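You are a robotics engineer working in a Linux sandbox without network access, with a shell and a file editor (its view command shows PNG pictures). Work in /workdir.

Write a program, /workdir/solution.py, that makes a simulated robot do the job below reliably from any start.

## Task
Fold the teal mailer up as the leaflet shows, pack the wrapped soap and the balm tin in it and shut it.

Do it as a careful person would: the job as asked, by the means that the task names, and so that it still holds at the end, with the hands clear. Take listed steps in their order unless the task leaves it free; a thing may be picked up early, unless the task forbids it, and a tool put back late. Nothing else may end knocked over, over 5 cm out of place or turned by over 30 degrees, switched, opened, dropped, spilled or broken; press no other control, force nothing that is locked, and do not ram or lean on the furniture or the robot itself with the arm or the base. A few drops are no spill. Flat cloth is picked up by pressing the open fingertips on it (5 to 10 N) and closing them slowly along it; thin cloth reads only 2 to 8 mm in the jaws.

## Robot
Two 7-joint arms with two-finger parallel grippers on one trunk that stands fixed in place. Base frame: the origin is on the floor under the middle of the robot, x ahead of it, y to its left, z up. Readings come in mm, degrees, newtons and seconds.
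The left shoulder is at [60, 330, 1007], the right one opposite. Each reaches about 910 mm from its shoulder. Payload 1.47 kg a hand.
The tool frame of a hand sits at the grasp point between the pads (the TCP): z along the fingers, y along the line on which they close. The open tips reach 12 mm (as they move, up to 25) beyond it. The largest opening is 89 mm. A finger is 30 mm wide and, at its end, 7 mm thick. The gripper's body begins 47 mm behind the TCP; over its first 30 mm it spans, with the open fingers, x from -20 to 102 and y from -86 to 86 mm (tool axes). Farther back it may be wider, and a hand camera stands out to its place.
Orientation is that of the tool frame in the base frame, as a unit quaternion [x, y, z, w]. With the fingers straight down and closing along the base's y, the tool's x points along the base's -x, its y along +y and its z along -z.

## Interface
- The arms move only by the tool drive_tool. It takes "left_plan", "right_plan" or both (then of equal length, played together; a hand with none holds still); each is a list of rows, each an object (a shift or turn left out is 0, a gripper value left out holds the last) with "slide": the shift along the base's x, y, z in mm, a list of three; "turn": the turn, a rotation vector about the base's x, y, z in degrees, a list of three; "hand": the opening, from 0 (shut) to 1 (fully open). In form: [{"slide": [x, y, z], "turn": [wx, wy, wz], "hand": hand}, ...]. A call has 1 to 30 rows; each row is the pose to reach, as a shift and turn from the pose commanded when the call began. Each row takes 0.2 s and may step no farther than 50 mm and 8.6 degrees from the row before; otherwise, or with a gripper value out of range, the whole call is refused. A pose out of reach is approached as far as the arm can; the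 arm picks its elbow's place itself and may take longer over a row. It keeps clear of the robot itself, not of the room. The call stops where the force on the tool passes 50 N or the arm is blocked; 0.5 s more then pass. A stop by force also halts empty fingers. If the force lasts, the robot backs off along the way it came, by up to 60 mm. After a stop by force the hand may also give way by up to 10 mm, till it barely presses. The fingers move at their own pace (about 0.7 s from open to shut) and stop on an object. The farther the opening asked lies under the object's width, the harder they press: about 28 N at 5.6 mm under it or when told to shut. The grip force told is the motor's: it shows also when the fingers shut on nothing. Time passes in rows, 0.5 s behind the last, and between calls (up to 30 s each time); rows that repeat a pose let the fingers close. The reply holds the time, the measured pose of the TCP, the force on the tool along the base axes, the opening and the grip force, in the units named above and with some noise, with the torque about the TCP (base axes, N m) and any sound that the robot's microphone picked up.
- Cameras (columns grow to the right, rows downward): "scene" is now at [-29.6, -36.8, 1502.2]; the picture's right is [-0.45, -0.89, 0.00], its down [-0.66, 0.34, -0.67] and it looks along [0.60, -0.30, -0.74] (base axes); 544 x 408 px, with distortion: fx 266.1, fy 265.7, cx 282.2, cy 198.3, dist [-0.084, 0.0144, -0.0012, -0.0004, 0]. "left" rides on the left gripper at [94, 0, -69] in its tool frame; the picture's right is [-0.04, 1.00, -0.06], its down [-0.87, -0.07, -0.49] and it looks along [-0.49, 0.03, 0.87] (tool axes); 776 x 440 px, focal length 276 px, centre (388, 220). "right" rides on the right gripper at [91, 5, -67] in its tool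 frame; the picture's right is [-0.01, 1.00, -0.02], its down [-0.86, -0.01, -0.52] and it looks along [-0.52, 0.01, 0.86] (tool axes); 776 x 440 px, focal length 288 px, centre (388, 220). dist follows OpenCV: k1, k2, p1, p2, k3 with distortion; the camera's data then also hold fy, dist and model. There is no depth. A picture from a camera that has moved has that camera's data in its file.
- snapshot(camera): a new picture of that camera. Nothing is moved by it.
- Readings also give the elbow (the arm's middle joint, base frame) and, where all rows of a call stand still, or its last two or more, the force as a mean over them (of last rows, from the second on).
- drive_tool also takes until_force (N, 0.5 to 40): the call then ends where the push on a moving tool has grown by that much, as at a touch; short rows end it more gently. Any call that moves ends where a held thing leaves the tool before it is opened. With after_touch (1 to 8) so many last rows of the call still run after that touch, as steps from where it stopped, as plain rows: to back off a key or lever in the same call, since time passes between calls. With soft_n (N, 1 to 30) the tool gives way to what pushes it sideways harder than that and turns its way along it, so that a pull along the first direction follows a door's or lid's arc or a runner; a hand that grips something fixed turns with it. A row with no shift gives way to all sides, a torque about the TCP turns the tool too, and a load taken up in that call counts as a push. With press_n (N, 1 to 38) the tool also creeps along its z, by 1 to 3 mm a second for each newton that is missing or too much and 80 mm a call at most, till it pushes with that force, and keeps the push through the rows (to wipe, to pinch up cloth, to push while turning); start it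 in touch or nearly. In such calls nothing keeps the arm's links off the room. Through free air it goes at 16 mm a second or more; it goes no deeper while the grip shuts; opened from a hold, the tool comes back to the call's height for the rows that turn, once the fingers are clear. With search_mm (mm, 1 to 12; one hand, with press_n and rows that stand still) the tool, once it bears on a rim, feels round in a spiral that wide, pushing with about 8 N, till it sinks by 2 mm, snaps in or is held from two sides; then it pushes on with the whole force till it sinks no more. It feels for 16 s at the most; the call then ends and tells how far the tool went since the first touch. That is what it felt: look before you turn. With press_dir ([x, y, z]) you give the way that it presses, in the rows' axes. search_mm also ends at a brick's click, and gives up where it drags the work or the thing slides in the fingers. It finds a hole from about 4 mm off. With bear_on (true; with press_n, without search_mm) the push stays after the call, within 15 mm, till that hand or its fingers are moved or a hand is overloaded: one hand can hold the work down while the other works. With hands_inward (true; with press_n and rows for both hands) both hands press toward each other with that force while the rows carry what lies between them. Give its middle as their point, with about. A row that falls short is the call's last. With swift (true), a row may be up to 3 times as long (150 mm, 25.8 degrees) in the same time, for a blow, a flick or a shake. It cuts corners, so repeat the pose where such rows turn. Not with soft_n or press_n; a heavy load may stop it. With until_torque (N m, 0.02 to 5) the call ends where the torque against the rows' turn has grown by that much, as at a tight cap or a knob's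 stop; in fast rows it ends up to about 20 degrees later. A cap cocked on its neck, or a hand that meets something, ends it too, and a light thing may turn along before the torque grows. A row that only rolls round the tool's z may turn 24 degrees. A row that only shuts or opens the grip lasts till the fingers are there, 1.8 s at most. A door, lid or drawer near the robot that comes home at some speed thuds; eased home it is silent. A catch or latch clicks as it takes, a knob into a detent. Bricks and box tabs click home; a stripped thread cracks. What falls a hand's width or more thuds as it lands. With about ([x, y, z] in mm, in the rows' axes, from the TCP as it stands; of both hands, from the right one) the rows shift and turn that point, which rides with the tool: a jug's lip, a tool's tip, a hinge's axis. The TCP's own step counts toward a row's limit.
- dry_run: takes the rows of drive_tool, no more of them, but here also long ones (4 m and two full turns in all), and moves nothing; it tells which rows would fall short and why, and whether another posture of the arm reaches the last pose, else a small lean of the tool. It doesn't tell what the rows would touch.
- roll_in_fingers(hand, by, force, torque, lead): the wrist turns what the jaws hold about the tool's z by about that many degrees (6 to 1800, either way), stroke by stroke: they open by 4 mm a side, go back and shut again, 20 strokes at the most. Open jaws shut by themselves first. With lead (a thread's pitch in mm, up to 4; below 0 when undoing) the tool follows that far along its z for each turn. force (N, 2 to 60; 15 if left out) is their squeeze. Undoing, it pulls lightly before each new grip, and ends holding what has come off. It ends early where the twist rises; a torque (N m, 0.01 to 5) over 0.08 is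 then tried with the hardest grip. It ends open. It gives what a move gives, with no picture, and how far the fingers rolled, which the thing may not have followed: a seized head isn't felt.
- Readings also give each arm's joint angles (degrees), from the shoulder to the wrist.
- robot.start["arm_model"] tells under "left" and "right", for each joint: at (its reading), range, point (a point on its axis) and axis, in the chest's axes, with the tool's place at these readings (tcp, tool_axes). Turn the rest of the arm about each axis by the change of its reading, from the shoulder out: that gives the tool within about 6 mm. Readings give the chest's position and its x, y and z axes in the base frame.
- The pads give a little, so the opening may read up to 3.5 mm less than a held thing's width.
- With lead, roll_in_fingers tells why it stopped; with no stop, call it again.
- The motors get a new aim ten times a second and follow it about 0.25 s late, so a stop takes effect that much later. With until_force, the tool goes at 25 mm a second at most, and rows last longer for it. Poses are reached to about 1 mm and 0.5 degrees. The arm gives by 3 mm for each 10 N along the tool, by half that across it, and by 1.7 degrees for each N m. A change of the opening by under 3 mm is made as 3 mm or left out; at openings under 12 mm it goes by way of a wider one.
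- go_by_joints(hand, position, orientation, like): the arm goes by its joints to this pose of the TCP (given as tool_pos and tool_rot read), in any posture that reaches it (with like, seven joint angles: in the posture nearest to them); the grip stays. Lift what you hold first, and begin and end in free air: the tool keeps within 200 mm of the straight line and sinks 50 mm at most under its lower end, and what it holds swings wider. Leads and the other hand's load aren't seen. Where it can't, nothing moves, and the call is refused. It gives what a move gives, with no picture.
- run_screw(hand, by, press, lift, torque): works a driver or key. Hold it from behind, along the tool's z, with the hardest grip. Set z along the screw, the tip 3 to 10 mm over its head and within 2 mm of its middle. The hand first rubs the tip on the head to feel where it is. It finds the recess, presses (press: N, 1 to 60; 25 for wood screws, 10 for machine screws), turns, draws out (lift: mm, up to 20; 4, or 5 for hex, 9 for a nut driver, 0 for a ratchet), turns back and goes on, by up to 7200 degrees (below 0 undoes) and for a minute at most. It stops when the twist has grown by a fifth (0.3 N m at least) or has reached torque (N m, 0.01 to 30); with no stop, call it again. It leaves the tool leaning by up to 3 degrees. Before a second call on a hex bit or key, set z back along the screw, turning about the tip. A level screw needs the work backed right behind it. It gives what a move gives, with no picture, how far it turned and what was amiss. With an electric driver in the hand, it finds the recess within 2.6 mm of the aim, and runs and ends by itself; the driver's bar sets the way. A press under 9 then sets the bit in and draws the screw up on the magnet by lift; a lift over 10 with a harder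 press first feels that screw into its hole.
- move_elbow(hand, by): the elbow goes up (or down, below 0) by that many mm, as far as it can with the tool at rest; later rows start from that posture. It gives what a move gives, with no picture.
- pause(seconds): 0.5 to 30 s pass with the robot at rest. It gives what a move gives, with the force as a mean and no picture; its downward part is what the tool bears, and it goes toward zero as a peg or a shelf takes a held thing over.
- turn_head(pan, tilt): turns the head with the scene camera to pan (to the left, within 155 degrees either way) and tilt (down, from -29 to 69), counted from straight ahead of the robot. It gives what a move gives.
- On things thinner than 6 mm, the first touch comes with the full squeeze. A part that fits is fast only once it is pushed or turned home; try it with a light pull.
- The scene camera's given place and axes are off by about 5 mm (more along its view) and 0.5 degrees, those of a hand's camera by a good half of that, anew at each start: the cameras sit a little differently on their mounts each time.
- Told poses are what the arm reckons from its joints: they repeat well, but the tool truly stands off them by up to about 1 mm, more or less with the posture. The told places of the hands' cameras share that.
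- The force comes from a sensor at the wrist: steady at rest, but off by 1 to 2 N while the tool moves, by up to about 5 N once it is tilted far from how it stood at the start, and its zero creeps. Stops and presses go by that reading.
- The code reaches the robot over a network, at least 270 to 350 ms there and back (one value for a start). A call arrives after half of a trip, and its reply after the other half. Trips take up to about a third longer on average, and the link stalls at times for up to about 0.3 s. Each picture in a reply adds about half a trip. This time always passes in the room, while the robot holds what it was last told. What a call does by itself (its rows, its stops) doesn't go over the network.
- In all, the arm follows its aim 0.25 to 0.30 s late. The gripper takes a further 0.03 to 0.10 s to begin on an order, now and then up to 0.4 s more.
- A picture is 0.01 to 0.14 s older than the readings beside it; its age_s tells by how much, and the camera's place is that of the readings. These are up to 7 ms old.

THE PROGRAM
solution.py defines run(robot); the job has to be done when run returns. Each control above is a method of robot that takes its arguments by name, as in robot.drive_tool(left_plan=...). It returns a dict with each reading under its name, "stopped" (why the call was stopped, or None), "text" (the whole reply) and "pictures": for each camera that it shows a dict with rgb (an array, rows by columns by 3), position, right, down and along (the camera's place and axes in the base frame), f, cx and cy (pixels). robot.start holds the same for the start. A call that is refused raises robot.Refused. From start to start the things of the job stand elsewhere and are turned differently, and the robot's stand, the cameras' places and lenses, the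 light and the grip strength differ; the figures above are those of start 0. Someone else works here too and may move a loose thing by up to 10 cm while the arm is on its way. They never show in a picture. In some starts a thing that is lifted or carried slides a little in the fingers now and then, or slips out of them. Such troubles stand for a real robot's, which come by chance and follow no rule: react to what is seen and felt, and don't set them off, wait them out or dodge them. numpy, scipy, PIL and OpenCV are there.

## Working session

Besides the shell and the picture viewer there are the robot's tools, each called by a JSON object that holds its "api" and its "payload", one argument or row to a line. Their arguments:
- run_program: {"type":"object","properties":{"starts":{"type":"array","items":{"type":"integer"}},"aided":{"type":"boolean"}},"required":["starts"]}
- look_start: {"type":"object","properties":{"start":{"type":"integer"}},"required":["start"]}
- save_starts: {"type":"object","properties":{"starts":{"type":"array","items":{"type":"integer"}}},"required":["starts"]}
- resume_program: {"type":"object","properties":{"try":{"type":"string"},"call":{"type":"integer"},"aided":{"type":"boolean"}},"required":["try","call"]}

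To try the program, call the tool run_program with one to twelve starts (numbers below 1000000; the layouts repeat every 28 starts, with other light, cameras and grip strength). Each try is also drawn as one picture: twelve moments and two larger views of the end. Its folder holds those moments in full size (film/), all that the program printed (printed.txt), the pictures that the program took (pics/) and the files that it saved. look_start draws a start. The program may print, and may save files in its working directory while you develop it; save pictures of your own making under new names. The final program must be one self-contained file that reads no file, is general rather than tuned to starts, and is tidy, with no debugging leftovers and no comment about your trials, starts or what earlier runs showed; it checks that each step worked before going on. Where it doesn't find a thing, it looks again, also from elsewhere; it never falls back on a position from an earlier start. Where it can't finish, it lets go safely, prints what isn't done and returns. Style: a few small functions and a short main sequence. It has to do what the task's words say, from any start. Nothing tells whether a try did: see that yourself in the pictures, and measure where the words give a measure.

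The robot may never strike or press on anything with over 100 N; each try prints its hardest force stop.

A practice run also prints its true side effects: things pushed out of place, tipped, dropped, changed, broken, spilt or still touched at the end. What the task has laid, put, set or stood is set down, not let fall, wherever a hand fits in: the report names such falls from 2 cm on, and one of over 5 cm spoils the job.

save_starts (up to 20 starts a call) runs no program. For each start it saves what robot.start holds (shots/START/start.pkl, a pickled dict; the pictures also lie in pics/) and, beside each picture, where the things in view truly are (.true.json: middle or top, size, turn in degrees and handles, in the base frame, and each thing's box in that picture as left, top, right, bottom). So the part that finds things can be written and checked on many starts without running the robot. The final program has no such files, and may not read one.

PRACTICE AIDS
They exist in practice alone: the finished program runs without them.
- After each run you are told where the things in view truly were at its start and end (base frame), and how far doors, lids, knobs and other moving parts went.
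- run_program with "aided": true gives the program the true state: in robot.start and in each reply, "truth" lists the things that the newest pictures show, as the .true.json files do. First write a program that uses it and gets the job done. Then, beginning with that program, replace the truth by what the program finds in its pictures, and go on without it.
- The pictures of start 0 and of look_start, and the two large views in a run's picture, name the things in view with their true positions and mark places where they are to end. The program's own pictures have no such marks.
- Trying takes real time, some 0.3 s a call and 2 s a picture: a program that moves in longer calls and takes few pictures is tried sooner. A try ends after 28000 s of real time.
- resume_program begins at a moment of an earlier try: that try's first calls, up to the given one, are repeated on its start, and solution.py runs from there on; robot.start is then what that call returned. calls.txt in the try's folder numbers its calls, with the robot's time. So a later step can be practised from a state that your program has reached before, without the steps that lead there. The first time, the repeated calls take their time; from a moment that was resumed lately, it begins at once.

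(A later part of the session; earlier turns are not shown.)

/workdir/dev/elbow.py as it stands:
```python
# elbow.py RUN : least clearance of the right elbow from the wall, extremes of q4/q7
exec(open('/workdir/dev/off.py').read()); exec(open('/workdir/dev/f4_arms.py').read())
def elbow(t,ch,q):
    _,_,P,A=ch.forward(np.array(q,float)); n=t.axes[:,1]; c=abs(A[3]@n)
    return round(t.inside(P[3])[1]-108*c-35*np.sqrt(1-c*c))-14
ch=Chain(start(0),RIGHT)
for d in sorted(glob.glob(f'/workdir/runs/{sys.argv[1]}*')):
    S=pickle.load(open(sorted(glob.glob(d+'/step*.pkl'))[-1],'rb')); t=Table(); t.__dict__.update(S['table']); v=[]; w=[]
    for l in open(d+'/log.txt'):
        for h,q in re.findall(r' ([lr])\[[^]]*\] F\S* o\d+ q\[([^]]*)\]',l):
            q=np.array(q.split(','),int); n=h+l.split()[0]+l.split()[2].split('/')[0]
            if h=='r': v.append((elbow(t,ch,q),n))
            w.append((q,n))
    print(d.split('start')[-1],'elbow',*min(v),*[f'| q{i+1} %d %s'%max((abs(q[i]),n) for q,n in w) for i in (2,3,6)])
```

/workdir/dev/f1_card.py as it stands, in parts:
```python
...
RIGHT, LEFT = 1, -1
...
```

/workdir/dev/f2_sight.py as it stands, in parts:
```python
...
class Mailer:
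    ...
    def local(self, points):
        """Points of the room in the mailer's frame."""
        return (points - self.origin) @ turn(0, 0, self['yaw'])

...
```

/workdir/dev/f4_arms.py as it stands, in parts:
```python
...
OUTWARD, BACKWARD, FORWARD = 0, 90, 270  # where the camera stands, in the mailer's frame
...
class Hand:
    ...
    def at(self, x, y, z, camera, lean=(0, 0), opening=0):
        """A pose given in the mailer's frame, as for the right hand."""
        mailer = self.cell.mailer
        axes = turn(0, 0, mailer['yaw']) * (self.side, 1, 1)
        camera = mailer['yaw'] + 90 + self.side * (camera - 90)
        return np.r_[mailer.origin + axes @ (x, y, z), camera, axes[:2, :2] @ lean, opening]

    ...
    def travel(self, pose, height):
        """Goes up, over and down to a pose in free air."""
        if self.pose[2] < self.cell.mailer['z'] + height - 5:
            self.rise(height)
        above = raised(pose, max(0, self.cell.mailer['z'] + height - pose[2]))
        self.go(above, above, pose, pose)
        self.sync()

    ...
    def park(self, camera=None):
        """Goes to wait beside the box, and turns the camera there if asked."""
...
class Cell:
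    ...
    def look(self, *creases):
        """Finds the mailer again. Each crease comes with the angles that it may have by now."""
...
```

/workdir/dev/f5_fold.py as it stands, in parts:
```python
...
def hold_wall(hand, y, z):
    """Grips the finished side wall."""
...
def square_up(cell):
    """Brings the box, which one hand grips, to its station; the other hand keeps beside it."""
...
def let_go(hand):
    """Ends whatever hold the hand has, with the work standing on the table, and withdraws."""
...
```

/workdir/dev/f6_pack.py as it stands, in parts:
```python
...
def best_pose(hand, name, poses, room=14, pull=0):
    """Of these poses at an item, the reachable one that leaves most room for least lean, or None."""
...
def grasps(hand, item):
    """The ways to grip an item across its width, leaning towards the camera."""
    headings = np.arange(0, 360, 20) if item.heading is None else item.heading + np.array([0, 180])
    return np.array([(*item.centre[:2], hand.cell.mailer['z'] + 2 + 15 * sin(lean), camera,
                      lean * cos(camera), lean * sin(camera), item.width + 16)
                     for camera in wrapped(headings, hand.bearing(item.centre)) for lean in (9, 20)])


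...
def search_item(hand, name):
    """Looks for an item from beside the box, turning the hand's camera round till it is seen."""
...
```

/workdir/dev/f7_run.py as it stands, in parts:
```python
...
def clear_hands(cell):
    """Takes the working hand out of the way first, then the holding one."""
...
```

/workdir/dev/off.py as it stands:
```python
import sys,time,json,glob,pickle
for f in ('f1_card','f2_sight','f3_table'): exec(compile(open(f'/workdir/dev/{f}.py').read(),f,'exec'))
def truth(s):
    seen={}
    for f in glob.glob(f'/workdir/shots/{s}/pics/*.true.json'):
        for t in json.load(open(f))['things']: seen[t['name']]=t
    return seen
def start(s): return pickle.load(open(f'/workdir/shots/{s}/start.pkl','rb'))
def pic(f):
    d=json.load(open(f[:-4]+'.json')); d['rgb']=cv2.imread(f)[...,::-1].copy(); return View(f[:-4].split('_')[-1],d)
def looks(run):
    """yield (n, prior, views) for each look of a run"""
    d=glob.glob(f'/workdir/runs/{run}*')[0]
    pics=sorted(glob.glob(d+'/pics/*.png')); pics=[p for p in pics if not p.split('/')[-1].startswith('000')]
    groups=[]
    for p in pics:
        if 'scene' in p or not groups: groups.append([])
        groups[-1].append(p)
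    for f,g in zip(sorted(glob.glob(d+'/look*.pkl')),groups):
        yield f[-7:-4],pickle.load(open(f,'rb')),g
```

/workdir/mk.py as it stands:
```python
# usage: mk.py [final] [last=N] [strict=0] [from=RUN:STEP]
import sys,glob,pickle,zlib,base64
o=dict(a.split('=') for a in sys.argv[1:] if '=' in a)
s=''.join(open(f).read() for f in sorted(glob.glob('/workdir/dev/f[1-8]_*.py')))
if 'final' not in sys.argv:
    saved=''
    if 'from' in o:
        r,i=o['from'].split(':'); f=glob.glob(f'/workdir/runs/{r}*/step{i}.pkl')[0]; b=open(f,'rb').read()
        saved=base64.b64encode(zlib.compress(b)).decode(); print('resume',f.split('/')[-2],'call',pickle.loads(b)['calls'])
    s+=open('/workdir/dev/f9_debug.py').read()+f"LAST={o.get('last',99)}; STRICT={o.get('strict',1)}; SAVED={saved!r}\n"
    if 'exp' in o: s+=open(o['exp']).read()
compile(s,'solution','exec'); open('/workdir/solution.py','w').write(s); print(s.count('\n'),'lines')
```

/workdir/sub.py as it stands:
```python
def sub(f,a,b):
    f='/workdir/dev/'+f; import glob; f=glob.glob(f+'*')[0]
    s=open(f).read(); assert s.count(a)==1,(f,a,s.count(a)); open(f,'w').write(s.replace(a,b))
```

```bash
cd /workdir && cat > /tmp/ed.py <<'E'
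import sys; sys.path.insert(0,'/workdir')
from sub import sub
sub('f6', '''def pick_up(hand, name):''', '''def make_room(cell):
    """Slides the box away from goods that lie close beside it."""
    hand = cell.hands[LEFT]
    cell.hands[RIGHT].park(FORWARD)
    hold_wall(hand, -33, 42)
    shift_box(cell, *hand.at(55, 20, 0, FORWARD)[:2], cell.mailer['yaw'])
    let_go(hand)
    hand.travel(hand.at(230, -20, 200, FORWARD), 165)


def pick_up(hand, name):''')
sub('f6', '''    hand = cell.hands[RIGHT]
    clear_hands(cell)
    cell.hands[LEFT].park(FORWARD)
    cell.hands[LEFT].travel(cell.hands[LEFT].at(250, -20, 200, FORWARD), 165)
    search_item(hand, name)
    if not in_box(cell, name):
        if best_pose(hand, name, grasps(hand, cell.table.goods[name])) is None:
''', '''    hand, other = cell.hands[RIGHT], cell.hands[LEFT]
    clear_hands(cell)
    other.park(FORWARD)
    other.travel(other.at(250, -20, 200, FORWARD), 165)
    search_item(hand, name)
    if not in_box(cell, name):
        if best_grasp(hand, name) is None and np.linalg.norm(cell.mailer.local(cell.table.goods[name].centre)) < 220:
            make_room(cell)
        if best_grasp(hand, name) is None:
''')
sub('f6', '''def in_box(cell, name):''', '''def best_grasp(hand, name):
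    return best_pose(hand, name, grasps(hand, hand.cell.table.goods[name]))


def in_box(cell, name):''')
sub('f6', "best_pose(hand, name, grasps(hand, goods[name])), (70, 24, 22))", "best_grasp(hand, name), (70, 24, 22))")
sub('f6', "    hand.travel(hand.at(230, -20, 200, FORWARD), 165)\n", "    hand.travel(hand.at(230, -20, 200, FORWARD), 165)\n    cell.look()\n")
sub('f5', '''def square_up(cell):
    """Brings the box, which one hand grips, to its station; the other hand keeps beside it."""
    mailer, (x, y, yaw) = cell.mailer, cell.station
''', '''def shift_box(cell, x, y, yaw):
    """Brings the box, which one hand grips, to this place; the other hand keeps beside it."""
    mailer = cell.mailer
''')
sub('f5', "    square_up(hand.cell)\n", "    shift_box(hand.cell, *hand.cell.station)\n")
sub('f5', "        square_up(cell)\n", "        shift_box(cell, *cell.station)\n")
E
python3 /tmp/ed.py; python3 mk.py strict=0; python3 dev/elbow.py 085; python3 dev/elbow.py 084
```

```text
1678 lines
38 elbow 75 r#103raise_back | q3 42 r#1checked | q4 154 r#187fold_ears | q7 169 l#367pack
39 elbow 35 r#1checked | q3 30 l#76fold_front | q4 157 l#155fold_ears | q7 170 l#353pack
40 elbow 130 r#103raise_back | q3 36 l#152fold_ears | q4 152 r#187fold_ears | q7 168 l#384pack
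42 elbow 37 r#75raise_back | q3 38 l#124fold_ears | q4 160 r#331pick_up | q7 171 l#285pack
44 elbow 67 r#75raise_back | q3 38 l#123fold_ears | q4 152 r#158fold_ears | q7 170 l#315pack
46 elbow 111 r#89raise_back | q3 41 r#1checked | q4 151 r#173fold_ears | q7 167 r#357park
48 elbow 50 r#341pack | q3 63 l#165fold_ears | q4 153 r#142fold_back | q7 169 l#358pack
50 elbow 94 r#376pack | q3 28 r#1checked | q4 158 r#129fold_back | q7 170 l#362pack
51 elbow 68 r#348come_down | q3 47 r#1checked | q4 155 r#356pick_up | q7 169 l#341pack
55 elbow 45 r#55park | q3 35 r#48fold_front | q4 155 l#128fold_ears | q7 175 r#63park
1 elbow 103 r#341set_down | q3 34 l#165fold_ears | q4 152 r#371pick_up | q7 167 l#356pack
21 elbow 25 r#77park | q3 48 r#77park | q4 152 l#141fold_ears | q7 176 r#69park
27 elbow 58 r#154fold_ears | q3 47 l#1checked | q4 156 l#128fold_ears | q7 176 l#371pack
5 elbow 98 r#159raise_back | q3 80 l#219travel | q4 153 r#243fold_ears | q7 175 r#386park
6 elbow 128 r#341pick_up | q3 37 l#139fold_ears | q4 162 r#115fold_back | q7 170 l#77park
7 elbow 64 r#139park | q3 35 r#1checked | q4 157 r#101fold_back | q7 169 l#325pack
8 elbow 162 r#75raise_back | q3 31 r#1checked | q4 154 r#21lay_ready | q7 168 l#316pack
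9 elbow 100 r#181park | q3 68 l#166fold_ears | q4 154 r#1checked | q7 169 l#327pack
```

{"api": "run_program", "payload": {
  "starts": [38,40,35,41,43,31,54,51],
  "aided": true
}}

```text
start 38: the program ran to its end; ended at 1105 s after 481 calls; force stops 0; side effects: none; picture: runs/086_start38/film.png
truly, at the start (base frame, mm): teal mailer middle [578.0, -21.0, 749.0], turned -121.0 degrees; wrapped soap middle [547.0, -400.0, 756.0], turned -138.0 degrees; teal mailer inside top [582.0, -23.0, 750.0], turned -121.0 degrees; balm tin middle [526.0, -306.0, 756.0], turned 23.0 degrees; teal mailer front wall middle [505.0, 23.0, 749.0], turned to 0.0 degrees (shut 90.0, open 0.0); teal mailer left front ear middle [565.0, 121.0, 749.0], turned to -0.0 degrees (shut 90.0, open 0.0); teal mailer right front ear middle [447.0, -76.0, 749.0], turned to -0.0 degrees (shut 90.0, open 0.0); teal mailer left outer wall middle [642.0, 84.0, 749.0], turned to -0.0 degrees (shut 90.0, open 0.0); teal mailer right outer wall middle [515.0, -127.0, 749.0], turned to -0.0 degrees (shut 90.0, open 0.0); teal mailer back wall middle [652.0, -65.0, 749.0], turned to -0.0 degrees (shut 90.0, open 0.0); teal mailer left wall top middle [658.0, 113.0, 749.0], turned to 0.0 degrees (shut 90.0, open 0.0); teal mailer right wall top middle [498.0, -155.0, 749.0], turned to 0.0 degrees (shut 90.0, open 0.0); scrap tin middle [451.0, 221.0, 761.0], turned -62.0 degrees; teal mailer left back ear middle [710.0, 34.0, 749.0], turned to 0.0 degrees (shut 90.0, open 0.0); teal mailer left inner wall middle [675.0, 140.0, 749.0], turned to 0.0 degrees (shut 90.0, open 0.0); teal mailer right back ear middle [592.0, -163.0, 749.0], turned to 0.0 degrees (shut 90.0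, open 0.0)
truly, at the end (base frame, mm): teal mailer right wall top middle [512.0, -170.0, 808.0], turned to 89.5 degrees (shut 90.0, open 0.0); teal mailer left wall top middle [535.0, 9.0, 808.0], turned to 90.3 degrees (shut 90.0, open 0.0); teal mailer right outer wall middle [512.0, -173.0, 779.0], turned to 89.5 degrees (shut 90.0, open 0.0); teal mailer right lid wing middle [514.0, -162.0, 784.0], turned to 89.0 degrees (shut 90.0, open 0.0); teal mailer left outer wall middle [536.0, 12.0, 779.0], turned to 89.5 degrees (shut 90.0, open 0.0); teal mailer left lid wing middle [535.0, 1.0, 784.0], turned to 89.0 degrees (shut 90.0, open 0.0); teal mailer lid middle [524.0, -81.0, 806.0], turned to 91.5 degrees (shut 90.0, open 0.0); scrap tin middle [451.0, 221.0, 761.0], turned -62.0 degrees; teal mailer front wall middle [467.0, -73.0, 778.0], turned to 89.3 degrees (shut 90.0, open 0.0); teal mailer tuck flap middle [470.0, -74.0, 777.0], turned to 88.1 degrees (shut 90.0, open 0.0); teal mailer back wall middle [579.0, -88.0, 779.0], turned to 90.9 degrees (shut 90.0, open 0.0); knurled top nut middle [425.0, 413.0, 884.0], turned -77.0 degrees; chrome handle middle [394.0, 406.0, 867.0], turned -77.0 degrees; chrome dome middle [425.0, 413.0, 841.0], turned -77.0 degrees; leaflet middle [942.0, 70.0, 880.0], turned -78.0 degrees
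truly, parts that move: teal mailer front wall turns from 90 (shut) to 0 (open) degrees: 0 at the start, 0 to 138.3 on the way, 89.3 at the end; teal mailer left front ear turns from 90 (shut) to 0 (open) degrees: -0 at the start, -7.3 to 135.2 on the way, 89.5 at the end; teal mailer right front ear turns from 90 (shut) to 0 (open) degrees: -0 at the start, -7.3 to 133.8 on the way, 89.5 at the end; teal mailer left outer wall turns from 90 (shut) to 0 (open) degrees: -0 at the start, -0 to 94.3 on the way, 89.5 at the end; teal mailer right outer wall turns from 90 (shut) to 0 (open) degrees: -0 at the start, -0 to 93.8 on the way, 89.5 at the end; teal mailer back wall turns from 90 (shut) to 0 (open) degrees: -0 at the start, -0 to 91.4 on the way, 90.9 at the end; teal mailer left wall top turns from 90 (shut) to 0 (open) degrees: 0 at the start, -0.3 to 99.3 on the way, 90.3 at the end; teal mailer right wall top turns from 90 (shut) to 0 (open) degrees: 0 at the start, 0 to 98.8 on the way, 89.5 at the end
  !#296 lock_side/roll_inner_wall:1190 stopped in row 5 (left hand): the held thing left the tool; the commanded pose is now the measured one
END ALL #481 bw=91 fw=89 lbe=90 lfe=90 liw=89 llw=89 low=90 lwt=90 l=92 rbe=90 rfe=90 riw=90 rlw=89 row=90 rwt=90 tf=88 D[0,0,0] -1

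start 40: the program ran to its end; ended at 1074 s after 467 calls; force stops 0; side effects: none; picture: runs/086_start40/film.png
truly, at the start (base frame, mm): teal mailer middle [540.0, -237.0, 736.0], turned -33.0 degrees; wrapped soap middle [503.0, -470.0, 745.0], turned -63.0 degrees; teal mailer inside top [542.0, -234.0, 738.0], turned -33.0 degrees; balm tin middle [650.0, -497.0, 744.0], turned 26.0 degrees; teal mailer left lid wing middle [545.0, -37.0, 736.0], turned to 0.0 degrees (shut 90.0, open 0.0); teal mailer left back ear middle [489.0, -104.0, 736.0], turned to 0.0 degrees (shut 90.0, open 0.0); teal mailer lid middle [632.0, -94.0, 736.0], turned to -0.0 degrees (shut 90.0, open 0.0); teal mailer tuck flap middle [675.0, -26.0, 736.0], turned to -0.0 degrees (shut 90.0, open 0.0); teal mailer back wall middle [586.0, -165.0, 736.0], turned to -0.0 degrees (shut 90.0, open 0.0); scrap tin middle [403.0, 78.0, 749.0], turned -89.0 degrees; teal mailer left outer wall middle [436.0, -171.0, 736.0], turned to -0.0 degrees (shut 90.0, open 0.0); teal mailer left wall top middle [409.0, -153.0, 736.0], turned to 0.0 degrees (shut 90.0, open 0.0); teal mailer left inner wall middle [381.0, -136.0, 736.0], turned to 0.0 degrees (shut 90.0, open 0.0); teal mailer right lid wing middle [720.0, -149.0, 736.0], turned to 0.0 degrees (shut 90.0, open 0.0); teal mailer right back ear middle [682.0, -228.0, 736.0], turned to 0.0 degrees (shut 90.0, open 0.0); knurled top nut middle [405.0, 309.0, 871.0], turned -76.0 degrees
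truly, at the end (base frame, mm): teal mailer right wall top middle [538.0, -251.0, 795.0], turned to 88.6 degrees (shut 90.0, open 0.0); teal mailer left wall top middle [582.0, -76.0, 795.0], turned to 91.4 degrees (shut 90.0, open 0.0); teal mailer right outer wall middle [537.0, -255.0, 766.0], turned to 89.5 degrees (shut 90.0, open 0.0); teal mailer right lid wing middle [541.0, -244.0, 771.0], turned to 89.0 degrees (shut 90.0, open 0.0); teal mailer left outer wall middle [583.0, -73.0, 766.0], turned to 89.5 degrees (shut 90.0, open 0.0); teal mailer left lid wing middle [581.0, -84.0, 771.0], turned to 89.0 degrees (shut 90.0, open 0.0); teal mailer left inner wall middle [581.0, -80.0, 766.0], turned to 87.9 degrees (shut 90.0, open 0.0); teal mailer lid middle [561.0, -164.0, 793.0], turned to 91.5 degrees (shut 90.0, open 0.0); teal mailer front wall middle [505.0, -150.0, 766.0], turned to 89.5 degrees (shut 90.0, open 0.0); scrap tin middle [403.0, 78.0, 749.0], turned -89.0 degrees; teal mailer back wall middle [614.0, -178.0, 766.0], turned to 90.9 degrees (shut 90.0, open 0.0); knurled top nut middle [405.0, 309.0, 871.0], turned -76.0 degrees; chrome handle middle [373.0, 302.0, 855.0], turned -76.0 degrees; chrome dome middle [405.0, 309.0, 828.0], turned -76.0 degrees; leaflet middle [903.0, -77.0, 867.0], turned -67.0 degrees
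truly, parts that move: teal mailer left lid wing turns from 90 (shut) to 0 (open) degrees: 0 at the start, 0 to 130.1 on the way, 89 at the end; teal mailer left back ear turns from 90 (shut) to 0 (open) degrees: 0 at the start, -5.3 to 132.6 on the way, 89.5 at the end; teal mailer lid turns from 90 (shut) to 0 (open) degrees: -0 at the start, -5.5 to 91.5 on the way, 91.5 at the end; teal mailer tuck flap turns from 90 (shut) to 0 (open) degrees: -0 at the start, -0 to 125.2 on the way, 88.1 at the end; teal mailer back wall turns from 90 (shut) to 0 (open) degrees: -0 at the start, -0 to 91.9 on the way, 90.9 at the end; teal mailer left outer wall turns from 90 (shut) to 0 (open) degrees: -0 at the start, -0.1 to 94.3 on the way, 89.5 at the end; teal mailer left wall top turns from 90 (shut) to 0 (open) degrees: 0 at the start, -0.3 to 99.5 on the way, 91.4 at the end; teal mailer left inner wall turns from 90 (shut) to 0 (open) degrees: 0 at the start, 0 to 108.6 on the way, 87.9 at the end
END ALL #467 bw=91 fw=90 lbe=90 lfe=90 liw=88 llw=89 low=90 lwt=91 l=92 rbe=90 rfe=90 riw=91 rlw=89 row=90 rwt=89 tf=88 D[1,0,0] -0

start 35: the program ran to its end; ended at 1248 s after 555 calls; force stops 0; side effects: none; picture: runs/086_start35/film.png
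truly, at the start (base frame, mm): teal mailer middle [400.0, -107.0, 732.0], turned -91.0 degrees; wrapped soap middle [539.0, -270.0, 740.0], turned 1.0 degrees; teal mailer inside top [404.0, -107.0, 733.0], turned -91.0 degrees; balm tin middle [492.0, -392.0, 740.0], turned 86.0 degrees; teal mailer right inner wall middle [396.0, -295.0, 732.0], turned to 0.0 degrees (shut 90.0, open 0.0); teal mailer right wall top middle [397.0, -262.0, 732.0], turned to 0.0 degrees (shut 90.0, open 0.0); teal mailer left back ear middle [488.0, 6.0, 732.0], turned to 0.0 degrees (shut 90.0, open 0.0); teal mailer left outer wall middle [403.0, 16.0, 732.0], turned to -0.0 degrees (shut 90.0, open 0.0); teal mailer left wall top middle [404.0, 49.0, 732.0], turned to 0.0 degrees (shut 90.0, open 0.0); teal mailer right outer wall middle [397.0, -230.0, 732.0], turned to -0.0 degrees (shut 90.0, open 0.0); teal mailer left inner wall middle [405.0, 82.0, 732.0], turned to 0.0 degrees (shut 90.0, open 0.0); teal mailer back wall middle [486.0, -109.0, 732.0], turned to -0.0 degrees (shut 90.0, open 0.0); teal mailer left lid wing middle [574.0, -7.0, 732.0], turned to 0.0 degrees (shut 90.0, open 0.0); teal mailer right back ear middle [482.0, -223.0, 732.0], turned to 0.0 degrees (shut 90.0, open 0.0); teal mailer right front ear middle [313.0, -219.0, 732.0], turned to -0.0 degrees (shut 90.0, open 0.0); teal mailer left front ear middle [318.0, 10.0, 732.0], turned to -0.0 degrees (shut 90.0, open 0.0)
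truly, at the end (base frame, mm): teal mailer right wall top middle [508.0, -171.0, 791.0], turned to 88.4 degrees (shut 90.0, open 0.0); teal mailer left wall top middle [532.0, 8.0, 791.0], turned to 90.1 degrees (shut 90.0, open 0.0); teal mailer right outer wall middle [508.0, -174.0, 761.0], turned to 89.5 degrees (shut 90.0, open 0.0); teal mailer right lid wing middle [510.0, -163.0, 767.0], turned to 89.0 degrees (shut 90.0, open 0.0); teal mailer left outer wall middle [532.0, 11.0, 761.0], turned to 89.5 degrees (shut 90.0, open 0.0); teal mailer left lid wing middle [532.0, 0.0, 767.0], turned to 89.0 degrees (shut 90.0, open 0.0); teal mailer left inner wall middle [531.0, 4.0, 762.0], turned to 89.2 degrees (shut 90.0, open 0.0); teal mailer lid middle [521.0, -81.0, 788.0], turned to 91.5 degrees (shut 90.0, open 0.0); teal mailer front wall middle [464.0, -74.0, 761.0], turned to 89.5 degrees (shut 90.0, open 0.0); scrap tin middle [380.0, 216.0, 744.0], turned -70.0 degrees; teal mailer back wall middle [576.0, -89.0, 761.0], turned to 90.9 degrees (shut 90.0, open 0.0); knurled top nut middle [367.0, 401.0, 867.0], turned -84.0 degrees; chrome handle middle [335.0, 397.0, 850.0], turned -84.0 degrees; chrome dome middle [367.0, 401.0, 824.0], turned -84.0 degrees; leaflet middle [817.0, -151.0, 863.0], turned -90.0 degrees
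truly, parts that move: teal mailer right inner wall turns from 90 (shut) to 0 (open) degrees: 0 at the start, 0 to 108.3 on the way, 90.9 at the end; teal mailer right wall top turns from 90 (shut) to 0 (open) degrees: 0 at the start, 0 to 99.2 on the way, 88.4 at the end; teal mailer left back ear turns from 90 (shut) to 0 (open) degrees: 0 at the start, -5.4 to 135 on the way, 89.5 at the end; teal mailer left outer wall turns from 90 (shut) to 0 (open) degrees: -0 at the start, -0 to 95.1 on the way, 89.5 at the end; teal mailer left wall top turns from 90 (shut) to 0 (open) degrees: 0 at the start, -0.3 to 99.3 on the way, 90.1 at the end; teal mailer right outer wall turns from 90 (shut) to 0 (open) degrees: -0 at the start, -0 to 94.4 on the way, 89.5 at the end; teal mailer left inner wall turns from 90 (shut) to 0 (open) degrees: 0 at the start, 0 to 108.7 on the way, 89.2 at the end; teal mailer back wall turns from 90 (shut) to 0 (open) degrees: -0 at the start, -0 to 91.6 on the way, 90.9 at the end
CHECK FAILED 6 turn in the left ears #135 bw=77 fw=78 lbe=78 lfe=80 D[0,0,1] 1
  !#349 park/swing:691 heard: thud | stopped (right hand): the held thing left the tool; the commanded pose is now the measured one
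12 pack: the right hand has no grip on the wrapped soap
END ALL #555 bw=91 fw=90 lbe=90 lfe=90 liw=89 llw=89 low=90 lwt=90 l=92 rbe=90 rfe=90 riw=91 rlw=89 row=90 rwt=88 tf=88 D[-1,0,1] 0

start 41: the program ran to its end; ended at 1036 s after 486 calls; force stops 0; side effects: none; picture: runs/086_start41/film.png
truly, at the start (base frame, mm): teal mailer middle [489.0, -284.0, 735.0], turned 19.0 degrees; wrapped soap middle [454.0, -496.0, 743.0], turned -10.0 degrees; teal mailer inside top [488.0, -280.0, 736.0], turned 19.0 degrees; balm tin middle [591.0, -544.0, 742.0], turned -35.0 degrees; teal mailer tuck flap middle [409.0, -46.0, 735.0], turned to -0.0 degrees (shut 90.0, open 0.0); teal mailer left front ear middle [407.0, -401.0, 735.0], turned to -0.0 degrees (shut 90.0, open 0.0); scrap tin middle [381.0, 55.0, 747.0], turned -86.0 degrees; teal mailer lid middle [435.0, -122.0, 735.0], turned to -0.0 degrees (shut 90.0, open 0.0); teal mailer left lid wing middle [336.0, -155.0, 735.0], turned to 0.0 degrees (shut 90.0, open 0.0); teal mailer right lid wing middle [533.0, -89.0, 735.0], turned to 0.0 degrees (shut 90.0, open 0.0); knurled top nut middle [425.0, 255.0, 870.0], turned -90.0 degrees; teal mailer left wall top middle [341.0, -333.0, 735.0], turned to 0.0 degrees (shut 90.0, open 0.0); teal mailer front wall middle [516.0, -365.0, 735.0], turned to 0.0 degrees (shut 90.0, open 0.0); teal mailer left inner wall middle [311.0, -344.0, 735.0], turned to 0.0 degrees (shut 90.0, open 0.0); teal mailer left outer wall middle [372.0, -323.0, 735.0], turned to -0.0 degrees (shut 90.0, open 0.0); chrome handle middle [392.0, 255.0, 853.0], turned -90.0 degrees
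truly, at the end (base frame, mm): teal mailer middle [540.0, -158.0, 735.0], turned -103.0 degrees; wrapped soap middle [555.0, -124.0, 746.0], turned 166.0 degrees; teal mailer inside top [544.0, -159.0, 736.0], turned -103.0 degrees; balm tin middle [537.0, -198.0, 745.0], turned 69.0 degrees; teal mailer right lid wing middle [573.0, -273.0, 849.0], turned to 1.3 degrees (shut 90.0, open 0.0); teal mailer left lid wing middle [622.0, -71.0, 849.0], turned to 0.0 degrees (shut 90.0, open 0.0); teal mailer right wall top middle [519.0, -246.0, 794.0], turned to 88.6 degrees (shut 90.0, open 0.0); teal mailer left wall top middle [561.0, -70.0, 794.0], turned to 90.4 degrees (shut 90.0, open 0.0); teal mailer right outer wall middle [518.0, -249.0, 764.0], turned to 89.5 degrees (shut 90.0, open 0.0); teal mailer left outer wall middle [562.0, -67.0, 764.0], turned to 89.5 degrees (shut 90.0, open 0.0); teal mailer right inner wall middle [520.0, -242.0, 765.0], turned to 90.7 degrees (shut 90.0, open 0.0); teal mailer left inner wall middle [560.0, -74.0, 765.0], turned to 88.9 degrees (shut 90.0, open 0.0); teal mailer right back ear middle [550.0, -253.0, 763.0], turned to 89.5 degrees (shut 90.0, open 0.0); teal mailer tuck flap middle [600.0, -172.0, 929.0], turned to 0.0 degrees (shut 90.0, open 0.0); teal mailer left back ear middle [592.0, -78.0, 763.0], turned to 89.5 degrees (shut 90.0, open 0.0); teal mailer lid middle [598.0, -172.0, 849.0], turned to -1.2 degrees (shut 90.0, open 0.0)
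truly, parts that move: teal mailer tuck flap turns from 90 (shut) to 0 (open) degrees: -0 at the start, -0 to -0 on the way, 0 at the end; teal mailer left front ear turns from 90 (shut) to 0 (open) degrees: -0 at the start, -5 to 136.7 on the way, 89.5 at the end; teal mailer lid turns from 90 (shut) to 0 (open) degrees: -0 at the start, -2.1 to 14.1 on the way, -1.2 at the end; teal mailer left lid wing turns from 90 (shut) to 0 (open) degrees: 0 at the start, 0 to 0 on the way, 0 at the end; teal mailer right lid wing turns from 90 (shut) to 0 (open) degrees: 0 at the start, -2.4 to 13.9 on the way, 1.3 at the end; teal mailer left wall top turns from 90 (shut) to 0 (open) degrees: 0 at the start, -0.3 to 98.6 on the way, 90.4 at the end; teal mailer front wall turns from 90 (shut) to 0 (open) degrees: 0 at the start, 0 to 137.2 on the way, 89.3 at the end; teal mailer left inner wall turns from 90 (shut) to 0 (open) degrees: 0 at the start, 0 to 107.9 on the way, 88.9 at the end
CHECK FAILED 13 pack the balm tin #416 bw=89 fw=89 lbe=90 lfe=90 liw=89 low=90 lwt=90 rbe=90 rfe=90 riw=91 row=90 rwt=89 D[0,-1,1] 1
CHECK FAILED 13 pack the balm tin #433 bw=89 fw=89 lbe=90 lfe=90 liw=89 low=90 lwt=90 rbe=90 rfe=90 riw=91 row=90 rwt=89 D[0,-1,1] 1
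CHECK FAILED 13 pack the balm tin #450 bw=89 fw=89 lbe=90 lfe=90 liw=89 low=90 lwt=90 rbe=90 rfe=90 riw=91 row=90 rwt=89 D[0,-2,1] 1
CHECK FAILED 13 pack the balm tin #467 bw=89 fw=89 lbe=90 lfe=90 liw=89 low=90 lwt=90 rbe=90 rfe=90 riw=91 row=90 rwt=89 D[0,-1,1] 1
CHECK FAILED 13 pack the balm tin #484 bw=89 fw=89 lbe=90 lfe=90 liw=89 low=90 lwt=90 rbe=90 rfe=90 riw=91 row=90 rwt=89 D[0,-1,1] 0
END 13 #486 bw=89 fw=89 lbe=90 lfe=90 liw=89 low=90 lwt=90 rbe=90 rfe=90 riw=91 row=90 rwt=89 D[0,-1,1] 0

start 43: the program ran to its end; ended at 1028 s after 507 calls; force stops 0; side effects: none; picture: runs/086_start43/film.png
truly, at the start (base frame, mm): teal mailer middle [439.0, -208.0, 744.0], turned -157.0 degrees; wrapped soap middle [281.0, -604.0, 752.0], turned -46.0 degrees; teal mailer inside top [440.0, -211.0, 745.0], turned -157.0 degrees; balm tin middle [309.0, -459.0, 751.0], turned 39.0 degrees; teal mailer left front ear middle [512.0, -85.0, 744.0], turned to -0.0 degrees (shut 90.0, open 0.0); teal mailer front wall middle [406.0, -128.0, 744.0], turned to 0.0 degrees (shut 90.0, open 0.0); teal mailer left outer wall middle [552.0, -160.0, 744.0], turned to -0.0 degrees (shut 90.0, open 0.0); teal mailer left wall top middle [582.0, -148.0, 744.0], turned to 0.0 degrees (shut 90.0, open 0.0); scrap tin middle [449.0, 83.0, 756.0], turned -74.0 degrees; teal mailer left inner wall middle [612.0, -135.0, 744.0], turned to 0.0 degrees (shut 90.0, open 0.0); teal mailer right front ear middle [300.0, -174.0, 744.0], turned to -0.0 degrees (shut 90.0, open 0.0); knurled top nut middle [490.0, 230.0, 879.0], turned -99.0 degrees; teal mailer left back ear middle [577.0, -242.0, 744.0], turned to 0.0 degrees (shut 90.0, open 0.0); teal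 mailer back wall middle [472.0, -287.0, 744.0], turned to -0.0 degrees (shut 90.0, open 0.0); chrome handle middle [458.0, 234.0, 862.0], turned -99.0 degrees; teal mailer right outer wall middle [325.0, -255.0, 744.0], turned to -0.0 degrees (shut 90.0, open 0.0)
truly, at the end (base frame, mm): teal mailer middle [540.0, -160.0, 744.0], turned -104.0 degrees; wrapped soap middle [554.0, -128.0, 755.0], turned -14.0 degrees; teal mailer inside top [544.0, -161.0, 745.0], turned -104.0 degrees; balm tin middle [235.0, -516.0, 751.0], turned -119.0 degrees; teal mailer right lid wing middle [572.0, -275.0, 858.0], turned to 1.3 degrees (shut 90.0, open 0.0); teal mailer left lid wing middle [623.0, -74.0, 858.0], turned to 0.0 degrees (shut 90.0, open 0.0); teal mailer right wall top middle [518.0, -248.0, 803.0], turned to 88.4 degrees (shut 90.0, open 0.0); teal mailer left wall top middle [562.0, -73.0, 803.0], turned to 90.9 degrees (shut 90.0, open 0.0); teal mailer right outer wall middle [517.0, -251.0, 773.0], turned to 89.5 degrees (shut 90.0, open 0.0); teal mailer left outer wall middle [563.0, -69.0, 773.0], turned to 89.5 degrees (shut 90.0, open 0.0); teal mailer right inner wall middle [519.0, -244.0, 774.0], turned to 90.9 degrees (shut 90.0, open 0.0); teal mailer left inner wall middle [561.0, -76.0, 774.0], turned to 88.4 degrees (shut 90.0, open 0.0); teal mailer right back ear middle [549.0, -255.0, 772.0], turned to 89.5 degrees (shut 90.0, open 0.0); teal mailer tuck flap middle [600.0, -175.0, 938.0], turned to 0.0 degrees (shut 90.0, open 0.0); teal mailer left back ear middle [593.0, -80.0, 772.0], turned to 89.5 degrees (shut 90.0, open 0.0); teal mailer lid middle [598.0, -175.0, 858.0], turned to -1.3 degrees (shut 90.0, open 0.0)
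truly, parts that move: teal mailer left front ear turns from 90 (shut) to 0 (open) degrees: -0 at the start, -1.8 to 136.7 on the way, 89.5 at the end; teal mailer front wall turns from 90 (shut) to 0 (open) degrees: 0 at the start, 0 to 135.3 on the way, 89.2 at the end; teal mailer left outer wall turns from 90 (shut) to 0 (open) degrees: -0 at the start, -0.1 to 94.7 on the way, 89.5 at the end; teal mailer left wall top turns from 90 (shut) to 0 (open) degrees: 0 at the start, -0.3 to 99.4 on the way, 90.9 at the end; teal mailer left inner wall turns from 90 (shut) to 0 (open) degrees: 0 at the start, 0 to 109.2 on the way, 88.4 at the end; teal mailer right front ear turns from 90 (shut) to 0 (open) degrees: -0 at the start, -1.8 to 132.6 on the way, 89.5 at the end; teal mailer left back ear turns from 90 (shut) to 0 (open) degrees: 0 at the start, -5.7 to 133.2 on the way, 89.5 at the end; teal mailer back wall turns from 90 (shut) to 0 (open) degrees: -0 at the start, -0 to 90.7 on the way, 89.2 at the end
  !#361 park/travel:684 heard: thud | stopped in row 4 (right hand): the held thing left the tool; the commanded pose is now the measured one
13 pack: the right hand has no grip on the balm tin
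13 pack: the balm tin is not to be seen
13 pack: the balm tin is not to be seen
13 pack: the balm tin is not to be seen
13 pack: the balm tin is not to be seen
END 13 #507 bw=89 fw=89 lbe=90 lfe=90 liw=88 low=90 lwt=91 rbe=90 rfe=90 riw=91 row=90 rwt=88 D[1,-2,0] 0

start 31: the program ran to its end; ended at 1256 s after 539 calls; force stops 0; side effects: none; picture: runs/086_start31/film.png
truly, at the start (base frame, mm): teal mailer middle [540.0, 92.0, 737.0], turned -59.0 degrees; wrapped soap middle [655.0, -165.0, 745.0], turned -114.0 degrees; teal mailer inside top [544.0, 94.0, 738.0], turned -59.0 degrees; balm tin middle [850.0, -34.0, 744.0], turned 33.0 degrees; teal mailer right front ear middle [527.0, -50.0, 737.0], turned to -0.0 degrees (shut 90.0, open 0.0); teal mailer right inner wall middle [637.0, -69.0, 737.0], turned to 0.0 degrees (shut 90.0, open 0.0); teal mailer right wall top middle [621.0, -42.0, 737.0], turned to 0.0 degrees (shut 90.0, open 0.0); teal mailer right outer wall middle [604.0, -13.0, 737.0], turned to -0.0 degrees (shut 90.0, open 0.0); teal mailer left wall top middle [460.0, 225.0, 737.0], turned to 0.0 degrees (shut 90.0, open 0.0); teal mailer left inner wall middle [443.0, 253.0, 737.0], turned to 0.0 degrees (shut 90.0, open 0.0); teal mailer left front ear middle [409.0, 147.0, 737.0], turned to -0.0 degrees (shut 90.0, open 0.0); teal mailer left outer wall middle [477.0, 197.0, 737.0], turned to -0.0 degrees (shut 90.0, open 0.0); teal mailer front wall middle [467.0, 48.0, 737.0], turned to -0.0 degrees (shut 90.0, open 0.0); teal mailer left back ear middle [554.0, 234.0, 737.0], turned to 0.0 degrees (shut 90.0, open 0.0); teal mailer right back ear middle [672.0, 37.0, 737.0], turned to 0.0 degrees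 (shut 90.0, open 0.0); scrap tin middle [422.0, 423.0, 749.0], turned -60.0 degrees
truly, at the end (base frame, mm): teal mailer left wall top middle [593.0, 157.0, 796.0], turned to 88.8 degrees (shut 90.0, open 0.0); teal mailer right wall top middle [605.0, -23.0, 796.0], turned to 89.0 degrees (shut 90.0, open 0.0); teal mailer left outer wall middle [593.0, 161.0, 767.0], turned to 89.5 degrees (shut 90.0, open 0.0); teal mailer left lid wing middle [594.0, 150.0, 772.0], turned to 89.0 degrees (shut 90.0, open 0.0); teal mailer right outer wall middle [606.0, -26.0, 767.0], turned to 89.5 degrees (shut 90.0, open 0.0); teal mailer right lid wing middle [606.0, -15.0, 772.0], turned to 89.0 degrees (shut 90.0, open 0.0); teal mailer lid middle [600.0, 68.0, 793.0], turned to 91.5 degrees (shut 90.0, open 0.0); teal mailer front wall middle [543.0, 64.0, 766.0], turned to 89.4 degrees (shut 90.0, open 0.0); teal mailer back wall middle [655.0, 71.0, 766.0], turned to 90.9 degrees (shut 90.0, open 0.0); scrap tin middle [422.0, 423.0, 749.0], turned -60.0 degrees; leaflet middle [913.0, 349.0, 868.0], turned -56.0 degrees; knurled top nut middle [341.0, 587.0, 872.0], turned -60.0 degrees; chrome handle middle [313.0, 571.0, 855.0], turned -60.0 degrees; chrome dome middle [341.0, 587.0, 829.0], turned -60.0 degrees
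truly, parts that move: teal mailer right front ear turns from 90 (shut) to 0 (open) degrees: -0 at the start, -7.2 to 133.1 on the way, 89.5 at the end; teal mailer right inner wall turns from 90 (shut) to 0 (open) degrees: 0 at the start, 0 to 108.9 on the way, 90.3 at the end; teal mailer right wall top turns from 90 (shut) to 0 (open) degrees: 0 at the start, -0.3 to 98.9 on the way, 89 at the end; teal mailer right outer wall turns from 90 (shut) to 0 (open) degrees: -0 at the start, -0 to 93.9 on the way, 89.5 at the end; teal mailer left wall top turns from 90 (shut) to 0 (open) degrees: 0 at the start, 0 to 99.1 on the way, 88.8 at the end; teal mailer left inner wall turns from 90 (shut) to 0 (open) degrees: 0 at the start, 0 to 108.6 on the way, 90.5 at the end; teal mailer left front ear turns from 90 (shut) to 0 (open) degrees: -0 at the start, -7.2 to 136.4 on the way, 89.5 at the end; teal mailer left outer wall turns from 90 (shut) to 0 (open) degrees: -0 at the start, -0 to 94.2 on the way, 89.5 at the end
  !#395 park/travel:684 heard: thud | stopped in row 5 (right hand): the held thing left the tool; the commanded pose is now the measured one
13 pack: the right hand has no grip on the balm tin
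END ALL #539 bw=91 fw=89 lbe=90 lfe=90 liw=90 llw=89 low=90 lwt=89 l=92 rbe=90 rfe=90 riw=90 rlw=89 row=90 rwt=89 tf=88 D[1,0,1] 0

start 54: the program ran to its end; ended at 1099 s after 496 calls; force stops 0; side effects: none; picture: runs/086_start54/film.png
truly, at the start (base frame, mm): teal mailer middle [423.0, -229.0, 751.0], turned -1.0 degrees; wrapped soap middle [461.0, -442.0, 758.0], turned -62.0 degrees; teal mailer inside top [423.0, -225.0, 752.0], turned -1.0 degrees; balm tin middle [312.0, -469.0, 759.0], turned 21.0 degrees; teal mailer left front ear middle [307.0, -311.0, 751.0], turned to -0.0 degrees (shut 90.0, open 0.0); teal mailer front wall middle [421.0, -315.0, 751.0], turned to 0.0 degrees (shut 90.0, open 0.0); teal mailer left outer wall middle [300.0, -226.0, 751.0], turned to -0.0 degrees (shut 90.0, open 0.0); teal mailer right front ear middle [536.0, -316.0, 751.0], turned to -0.0 degrees (shut 90.0, open 0.0); teal mailer left wall top middle [267.0, -225.0, 751.0], turned to -0.0 degrees (shut 90.0, open 0.0); teal mailer left inner wall middle [235.0, -225.0, 751.0], turned to -0.0 degrees (shut 90.0, open 0.0); teal mailer lid middle [427.0, -59.0, 751.0], turned to -0.0 degrees (shut 90.0, open 0.0); teal mailer left lid wing middle [324.0, -55.0, 751.0], turned to 0.0 degrees (shut 90.0, open 0.0); teal mailer tuck flap middle [429.0, 22.0, 751.0], turned to -0.0 degrees (shut 90.0, open 0.0); teal mailer back wall middle [425.0, -143.0, 751.0], turned to -0.0 degrees (shut 90.0, open 0.0); teal mailer left back ear middle [310.0, -142.0, 751.0], turned to 0.0 degrees (shut 90.0, open 0.0); teal mailer right outer wall middle [546.0, -232.0, 751.0], turned to -0.0 degrees (shut 90.0, open 0.0)
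truly, at the end (base frame, mm): teal mailer right wall top middle [524.0, -202.0, 810.0], turned to 90.0 degrees (shut 90.0, open 0.0); teal mailer left wall top middle [556.0, -24.0, 810.0], turned to 91.9 degrees (shut 90.0, open 0.0); teal mailer right outer wall middle [523.0, -205.0, 781.0], turned to 89.5 degrees (shut 90.0, open 0.0); teal mailer right lid wing middle [526.0, -194.0, 786.0], turned to 89.0 degrees (shut 90.0, open 0.0); teal mailer left outer wall middle [557.0, -21.0, 781.0], turned to 89.5 degrees (shut 90.0, open 0.0); teal mailer left lid wing middle [556.0, -32.0, 786.0], turned to 89.0 degrees (shut 90.0, open 0.0); teal mailer left inner wall middle [556.0, -28.0, 781.0], turned to 87.4 degrees (shut 90.0, open 0.0); teal mailer lid middle [541.0, -113.0, 807.0], turned to 91.5 degrees (shut 90.0, open 0.0); teal mailer front wall middle [484.0, -103.0, 780.0], turned to 89.4 degrees (shut 90.0, open 0.0); scrap tin middle [410.0, 184.0, 763.0], turned -101.0 degrees; teal mailer back wall middle [595.0, -123.0, 780.0], turned to 90.9 degrees (shut 90.0, open 0.0); knurled top nut middle [407.0, 351.0, 886.0], turned -88.0 degrees; chrome handle middle [374.0, 350.0, 869.0], turned -88.0 degrees; chrome dome middle [407.0, 351.0, 843.0], turned -88.0 degrees; leaflet middle [824.0, -150.0, 882.0], turned -90.0 degrees
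truly, parts that move: teal mailer left front ear turns from 90 (shut) to 0 (open) degrees: -0 at the start, -5.8 to 136.5 on the way, 89.5 at the end; teal mailer front wall turns from 90 (shut) to 0 (open) degrees: 0 at the start, 0 to 137.6 on the way, 89.4 at the end; teal mailer left outer wall turns from 90 (shut) to 0 (open) degrees: -0 at the start, -0.2 to 94.7 on the way, 89.5 at the end; teal mailer right front ear turns from 90 (shut) to 0 (open) degrees: -0 at the start, -5.8 to 130.3 on the way, 89.5 at the end; teal mailer left wall top turns from 90 (shut) to 0 (open) degrees: -0 at the start, -0.3 to 99.1 on the way, 91.9 at the end; teal mailer left inner wall turns from 90 (shut) to 0 (open) degrees: -0 at the start, -0 to 108.6 on the way, 87.4 at the end; teal mailer lid turns from 90 (shut) to 0 (open) degrees: -0 at the start, -5.4 to 91.5 on the way, 91.5 at the end; teal mailer left lid wing turns from 90 (shut) to 0 (open) degrees: 0 at the start, 0 to 131.7 on the way, 89 at the end
  !#311 lock_side/roll_inner_wall:1190 stopped in row 5 (left hand): the held thing left the tool; the commanded pose is now the measured one
END ALL #496 bw=91 fw=89 lbe=90 lfe=90 liw=87 llw=89 low=90 lwt=92 l=92 rbe=90 rfe=90 riw=89 rlw=89 row=90 rwt=90 tf=88 D[1,0,0] -0

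start 51: the program ran to its end; ended at 1019 s after 457 calls; force stops 0; side effects: none; picture: runs/086_start51/film.png
truly, at the start (base frame, mm): teal mailer middle [533.0, -110.0, 734.0], turned -33.0 degrees; wrapped soap middle [417.0, -313.0, 743.0], turned -116.0 degrees; teal mailer inside top [535.0, -107.0, 735.0], turned -33.0 degrees; balm tin middle [486.0, -447.0, 741.0], turned 10.0 degrees; teal mailer left outer wall middle [429.0, -44.0, 734.0], turned to -0.0 degrees (shut 90.0, open 0.0); teal mailer left back ear middle [482.0, 23.0, 734.0], turned to 0.0 degrees (shut 90.0, open 0.0); teal mailer left wall top middle [402.0, -26.0, 734.0], turned to 0.0 degrees (shut 90.0, open 0.0); teal mailer left inner wall middle [375.0, -8.0, 734.0], turned to 0.0 degrees (shut 90.0, open 0.0); teal mailer back wall middle [580.0, -38.0, 734.0], turned to -0.0 degrees (shut 90.0, open 0.0); teal mailer left front ear middle [390.0, -119.0, 734.0], turned to -0.0 degrees (shut 90.0, open 0.0); teal mailer left lid wing middle [539.0, 90.0, 734.0], turned to 0.0 degrees (shut 90.0, open 0.0); teal mailer front wall middle [486.0, -182.0, 734.0], turned to 0.0 degrees (shut 90.0, open 0.0); teal mailer lid middle [625.0, 33.0, 734.0], turned to -0.0 degrees (shut 90.0, open 0.0); scrap tin middle [457.0, 189.0, 746.0], turned -63.0 degrees; teal mailer right back ear middle [675.0, -102.0, 734.0], turned to 0.0 degrees (shut 90.0, open 0.0); teal mailer right outer wall middle [636.0, -177.0, 734.0], turned to -0.0 degrees (shut 90.0, open 0.0)
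truly, at the end (base frame, mm): teal mailer middle [529.0, -105.0, 734.0], turned -102.0 degrees; wrapped soap middle [541.0, -72.0, 746.0], turned 168.0 degrees; teal mailer inside top [532.0, -106.0, 735.0], turned -102.0 degrees; balm tin middle [525.0, -146.0, 744.0], turned 96.0 degrees; teal mailer left lid wing middle [599.0, -15.0, 848.0], turned to 0.0 degrees (shut 90.0, open 0.0); teal mailer right lid wing middle [555.0, -217.0, 848.0], turned to 1.3 degrees (shut 90.0, open 0.0); teal mailer left wall top middle [548.0, -17.0, 793.0], turned to 93.0 degrees (shut 90.0, open 0.0); teal mailer right wall top middle [509.0, -193.0, 793.0], turned to 87.6 degrees (shut 90.0, open 0.0); teal mailer left outer wall middle [548.0, -14.0, 764.0], turned to 89.5 degrees (shut 90.0, open 0.0); teal mailer right outer wall middle [509.0, -197.0, 764.0], turned to 89.5 degrees (shut 90.0, open 0.0); teal mailer tuck flap middle [567.0, -114.0, 927.0], turned to -0.1 degrees (shut 90.0, open 0.0); teal mailer left inner wall middle [547.0, -21.0, 764.0], turned to 86.3 degrees (shut 90.0, open 0.0); teal mailer right inner wall middle [510.0, -190.0, 764.0], turned to 91.7 degrees (shut 90.0, open 0.0); teal mailer left back ear middle [579.0, -24.0, 762.0], turned to 89.5 degrees (shut 90.0, open 0.0); teal mailer right back ear middle [541.0, -200.0, 762.0], turned to 89.5 degrees (shut 90.0, open 0.0); teal mailer lid middle [577.0, -116.0, 847.0], turned to 8.5 degrees (shut 90.0, open 0.0)
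truly, parts that move: teal mailer left outer wall turns from 90 (shut) to 0 (open) degrees: -0 at the start, -0 to 94.8 on the way, 89.5 at the end; teal mailer left back ear turns from 90 (shut) to 0 (open) degrees: 0 at the start, 0 to 131.6 on the way, 89.5 at the end; teal mailer left wall top turns from 90 (shut) to 0 (open) degrees: 0 at the start, -0.3 to 99.1 on the way, 93 at the end; teal mailer left inner wall turns from 90 (shut) to 0 (open) degrees: 0 at the start, 0 to 108.4 on the way, 86.3 at the end; teal mailer back wall turns from 90 (shut) to 0 (open) degrees: -0 at the start, -0 to 89.2 on the way, 89.2 at the end; teal mailer left front ear turns from 90 (shut) to 0 (open) degrees: -0 at the start, -4.1 to 135.6 on the way, 89.5 at the end; teal mailer left lid wing turns from 90 (shut) to 0 (open) degrees: 0 at the start, 0 to 0 on the way, 0 at the end; teal mailer front wall turns from 90 (shut) to 0 (open) degrees: 0 at the start, 0 to 136.7 on the way, 89.3 at the end
CHECK FAILED 13 pack the balm tin #387 bw=89 fw=89 lbe=90 lfe=90 liw=86 low=90 lwt=93 l=8 rbe=90 rfe=90 riw=92 row=90 rwt=88 D[0,-1,0] 0
CHECK FAILED 13 pack the balm tin #404 bw=89 fw=89 lbe=90 lfe=90 liw=86 low=90 lwt=93 l=8 rbe=90 rfe=90 riw=92 row=90 rwt=88 D[0,-1,0] 0
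CHECK FAILED 13 pack the balm tin #421 bw=89 fw=89 lbe=90 lfe=90 liw=86 low=90 lwt=93 l=8 rbe=90 rfe=90 riw=92 row=90 rwt=88 D[0,-1,0] 0
CHECK FAILED 13 pack the balm tin #438 bw=89 fw=89 lbe=90 lfe=90 liw=86 low=90 lwt=93 l=8 rbe=90 rfe=90 riw=92 row=90 rwt=88 D[0,-1,0] 0
CHECK FAILED 13 pack the balm tin #455 bw=89 fw=89 lbe=90 lfe=90 liw=86 low=90 lwt=93 l=8 rbe=90 rfe=90 riw=92 row=90 rwt=88 D[-1,-1,0] 0
END 13 #457 bw=89 fw=89 lbe=90 lfe=90 liw=86 low=90 lwt=93 l=8 rbe=90 rfe=90 riw=92 row=90 rwt=88 D[-1,-1,0] 0
```

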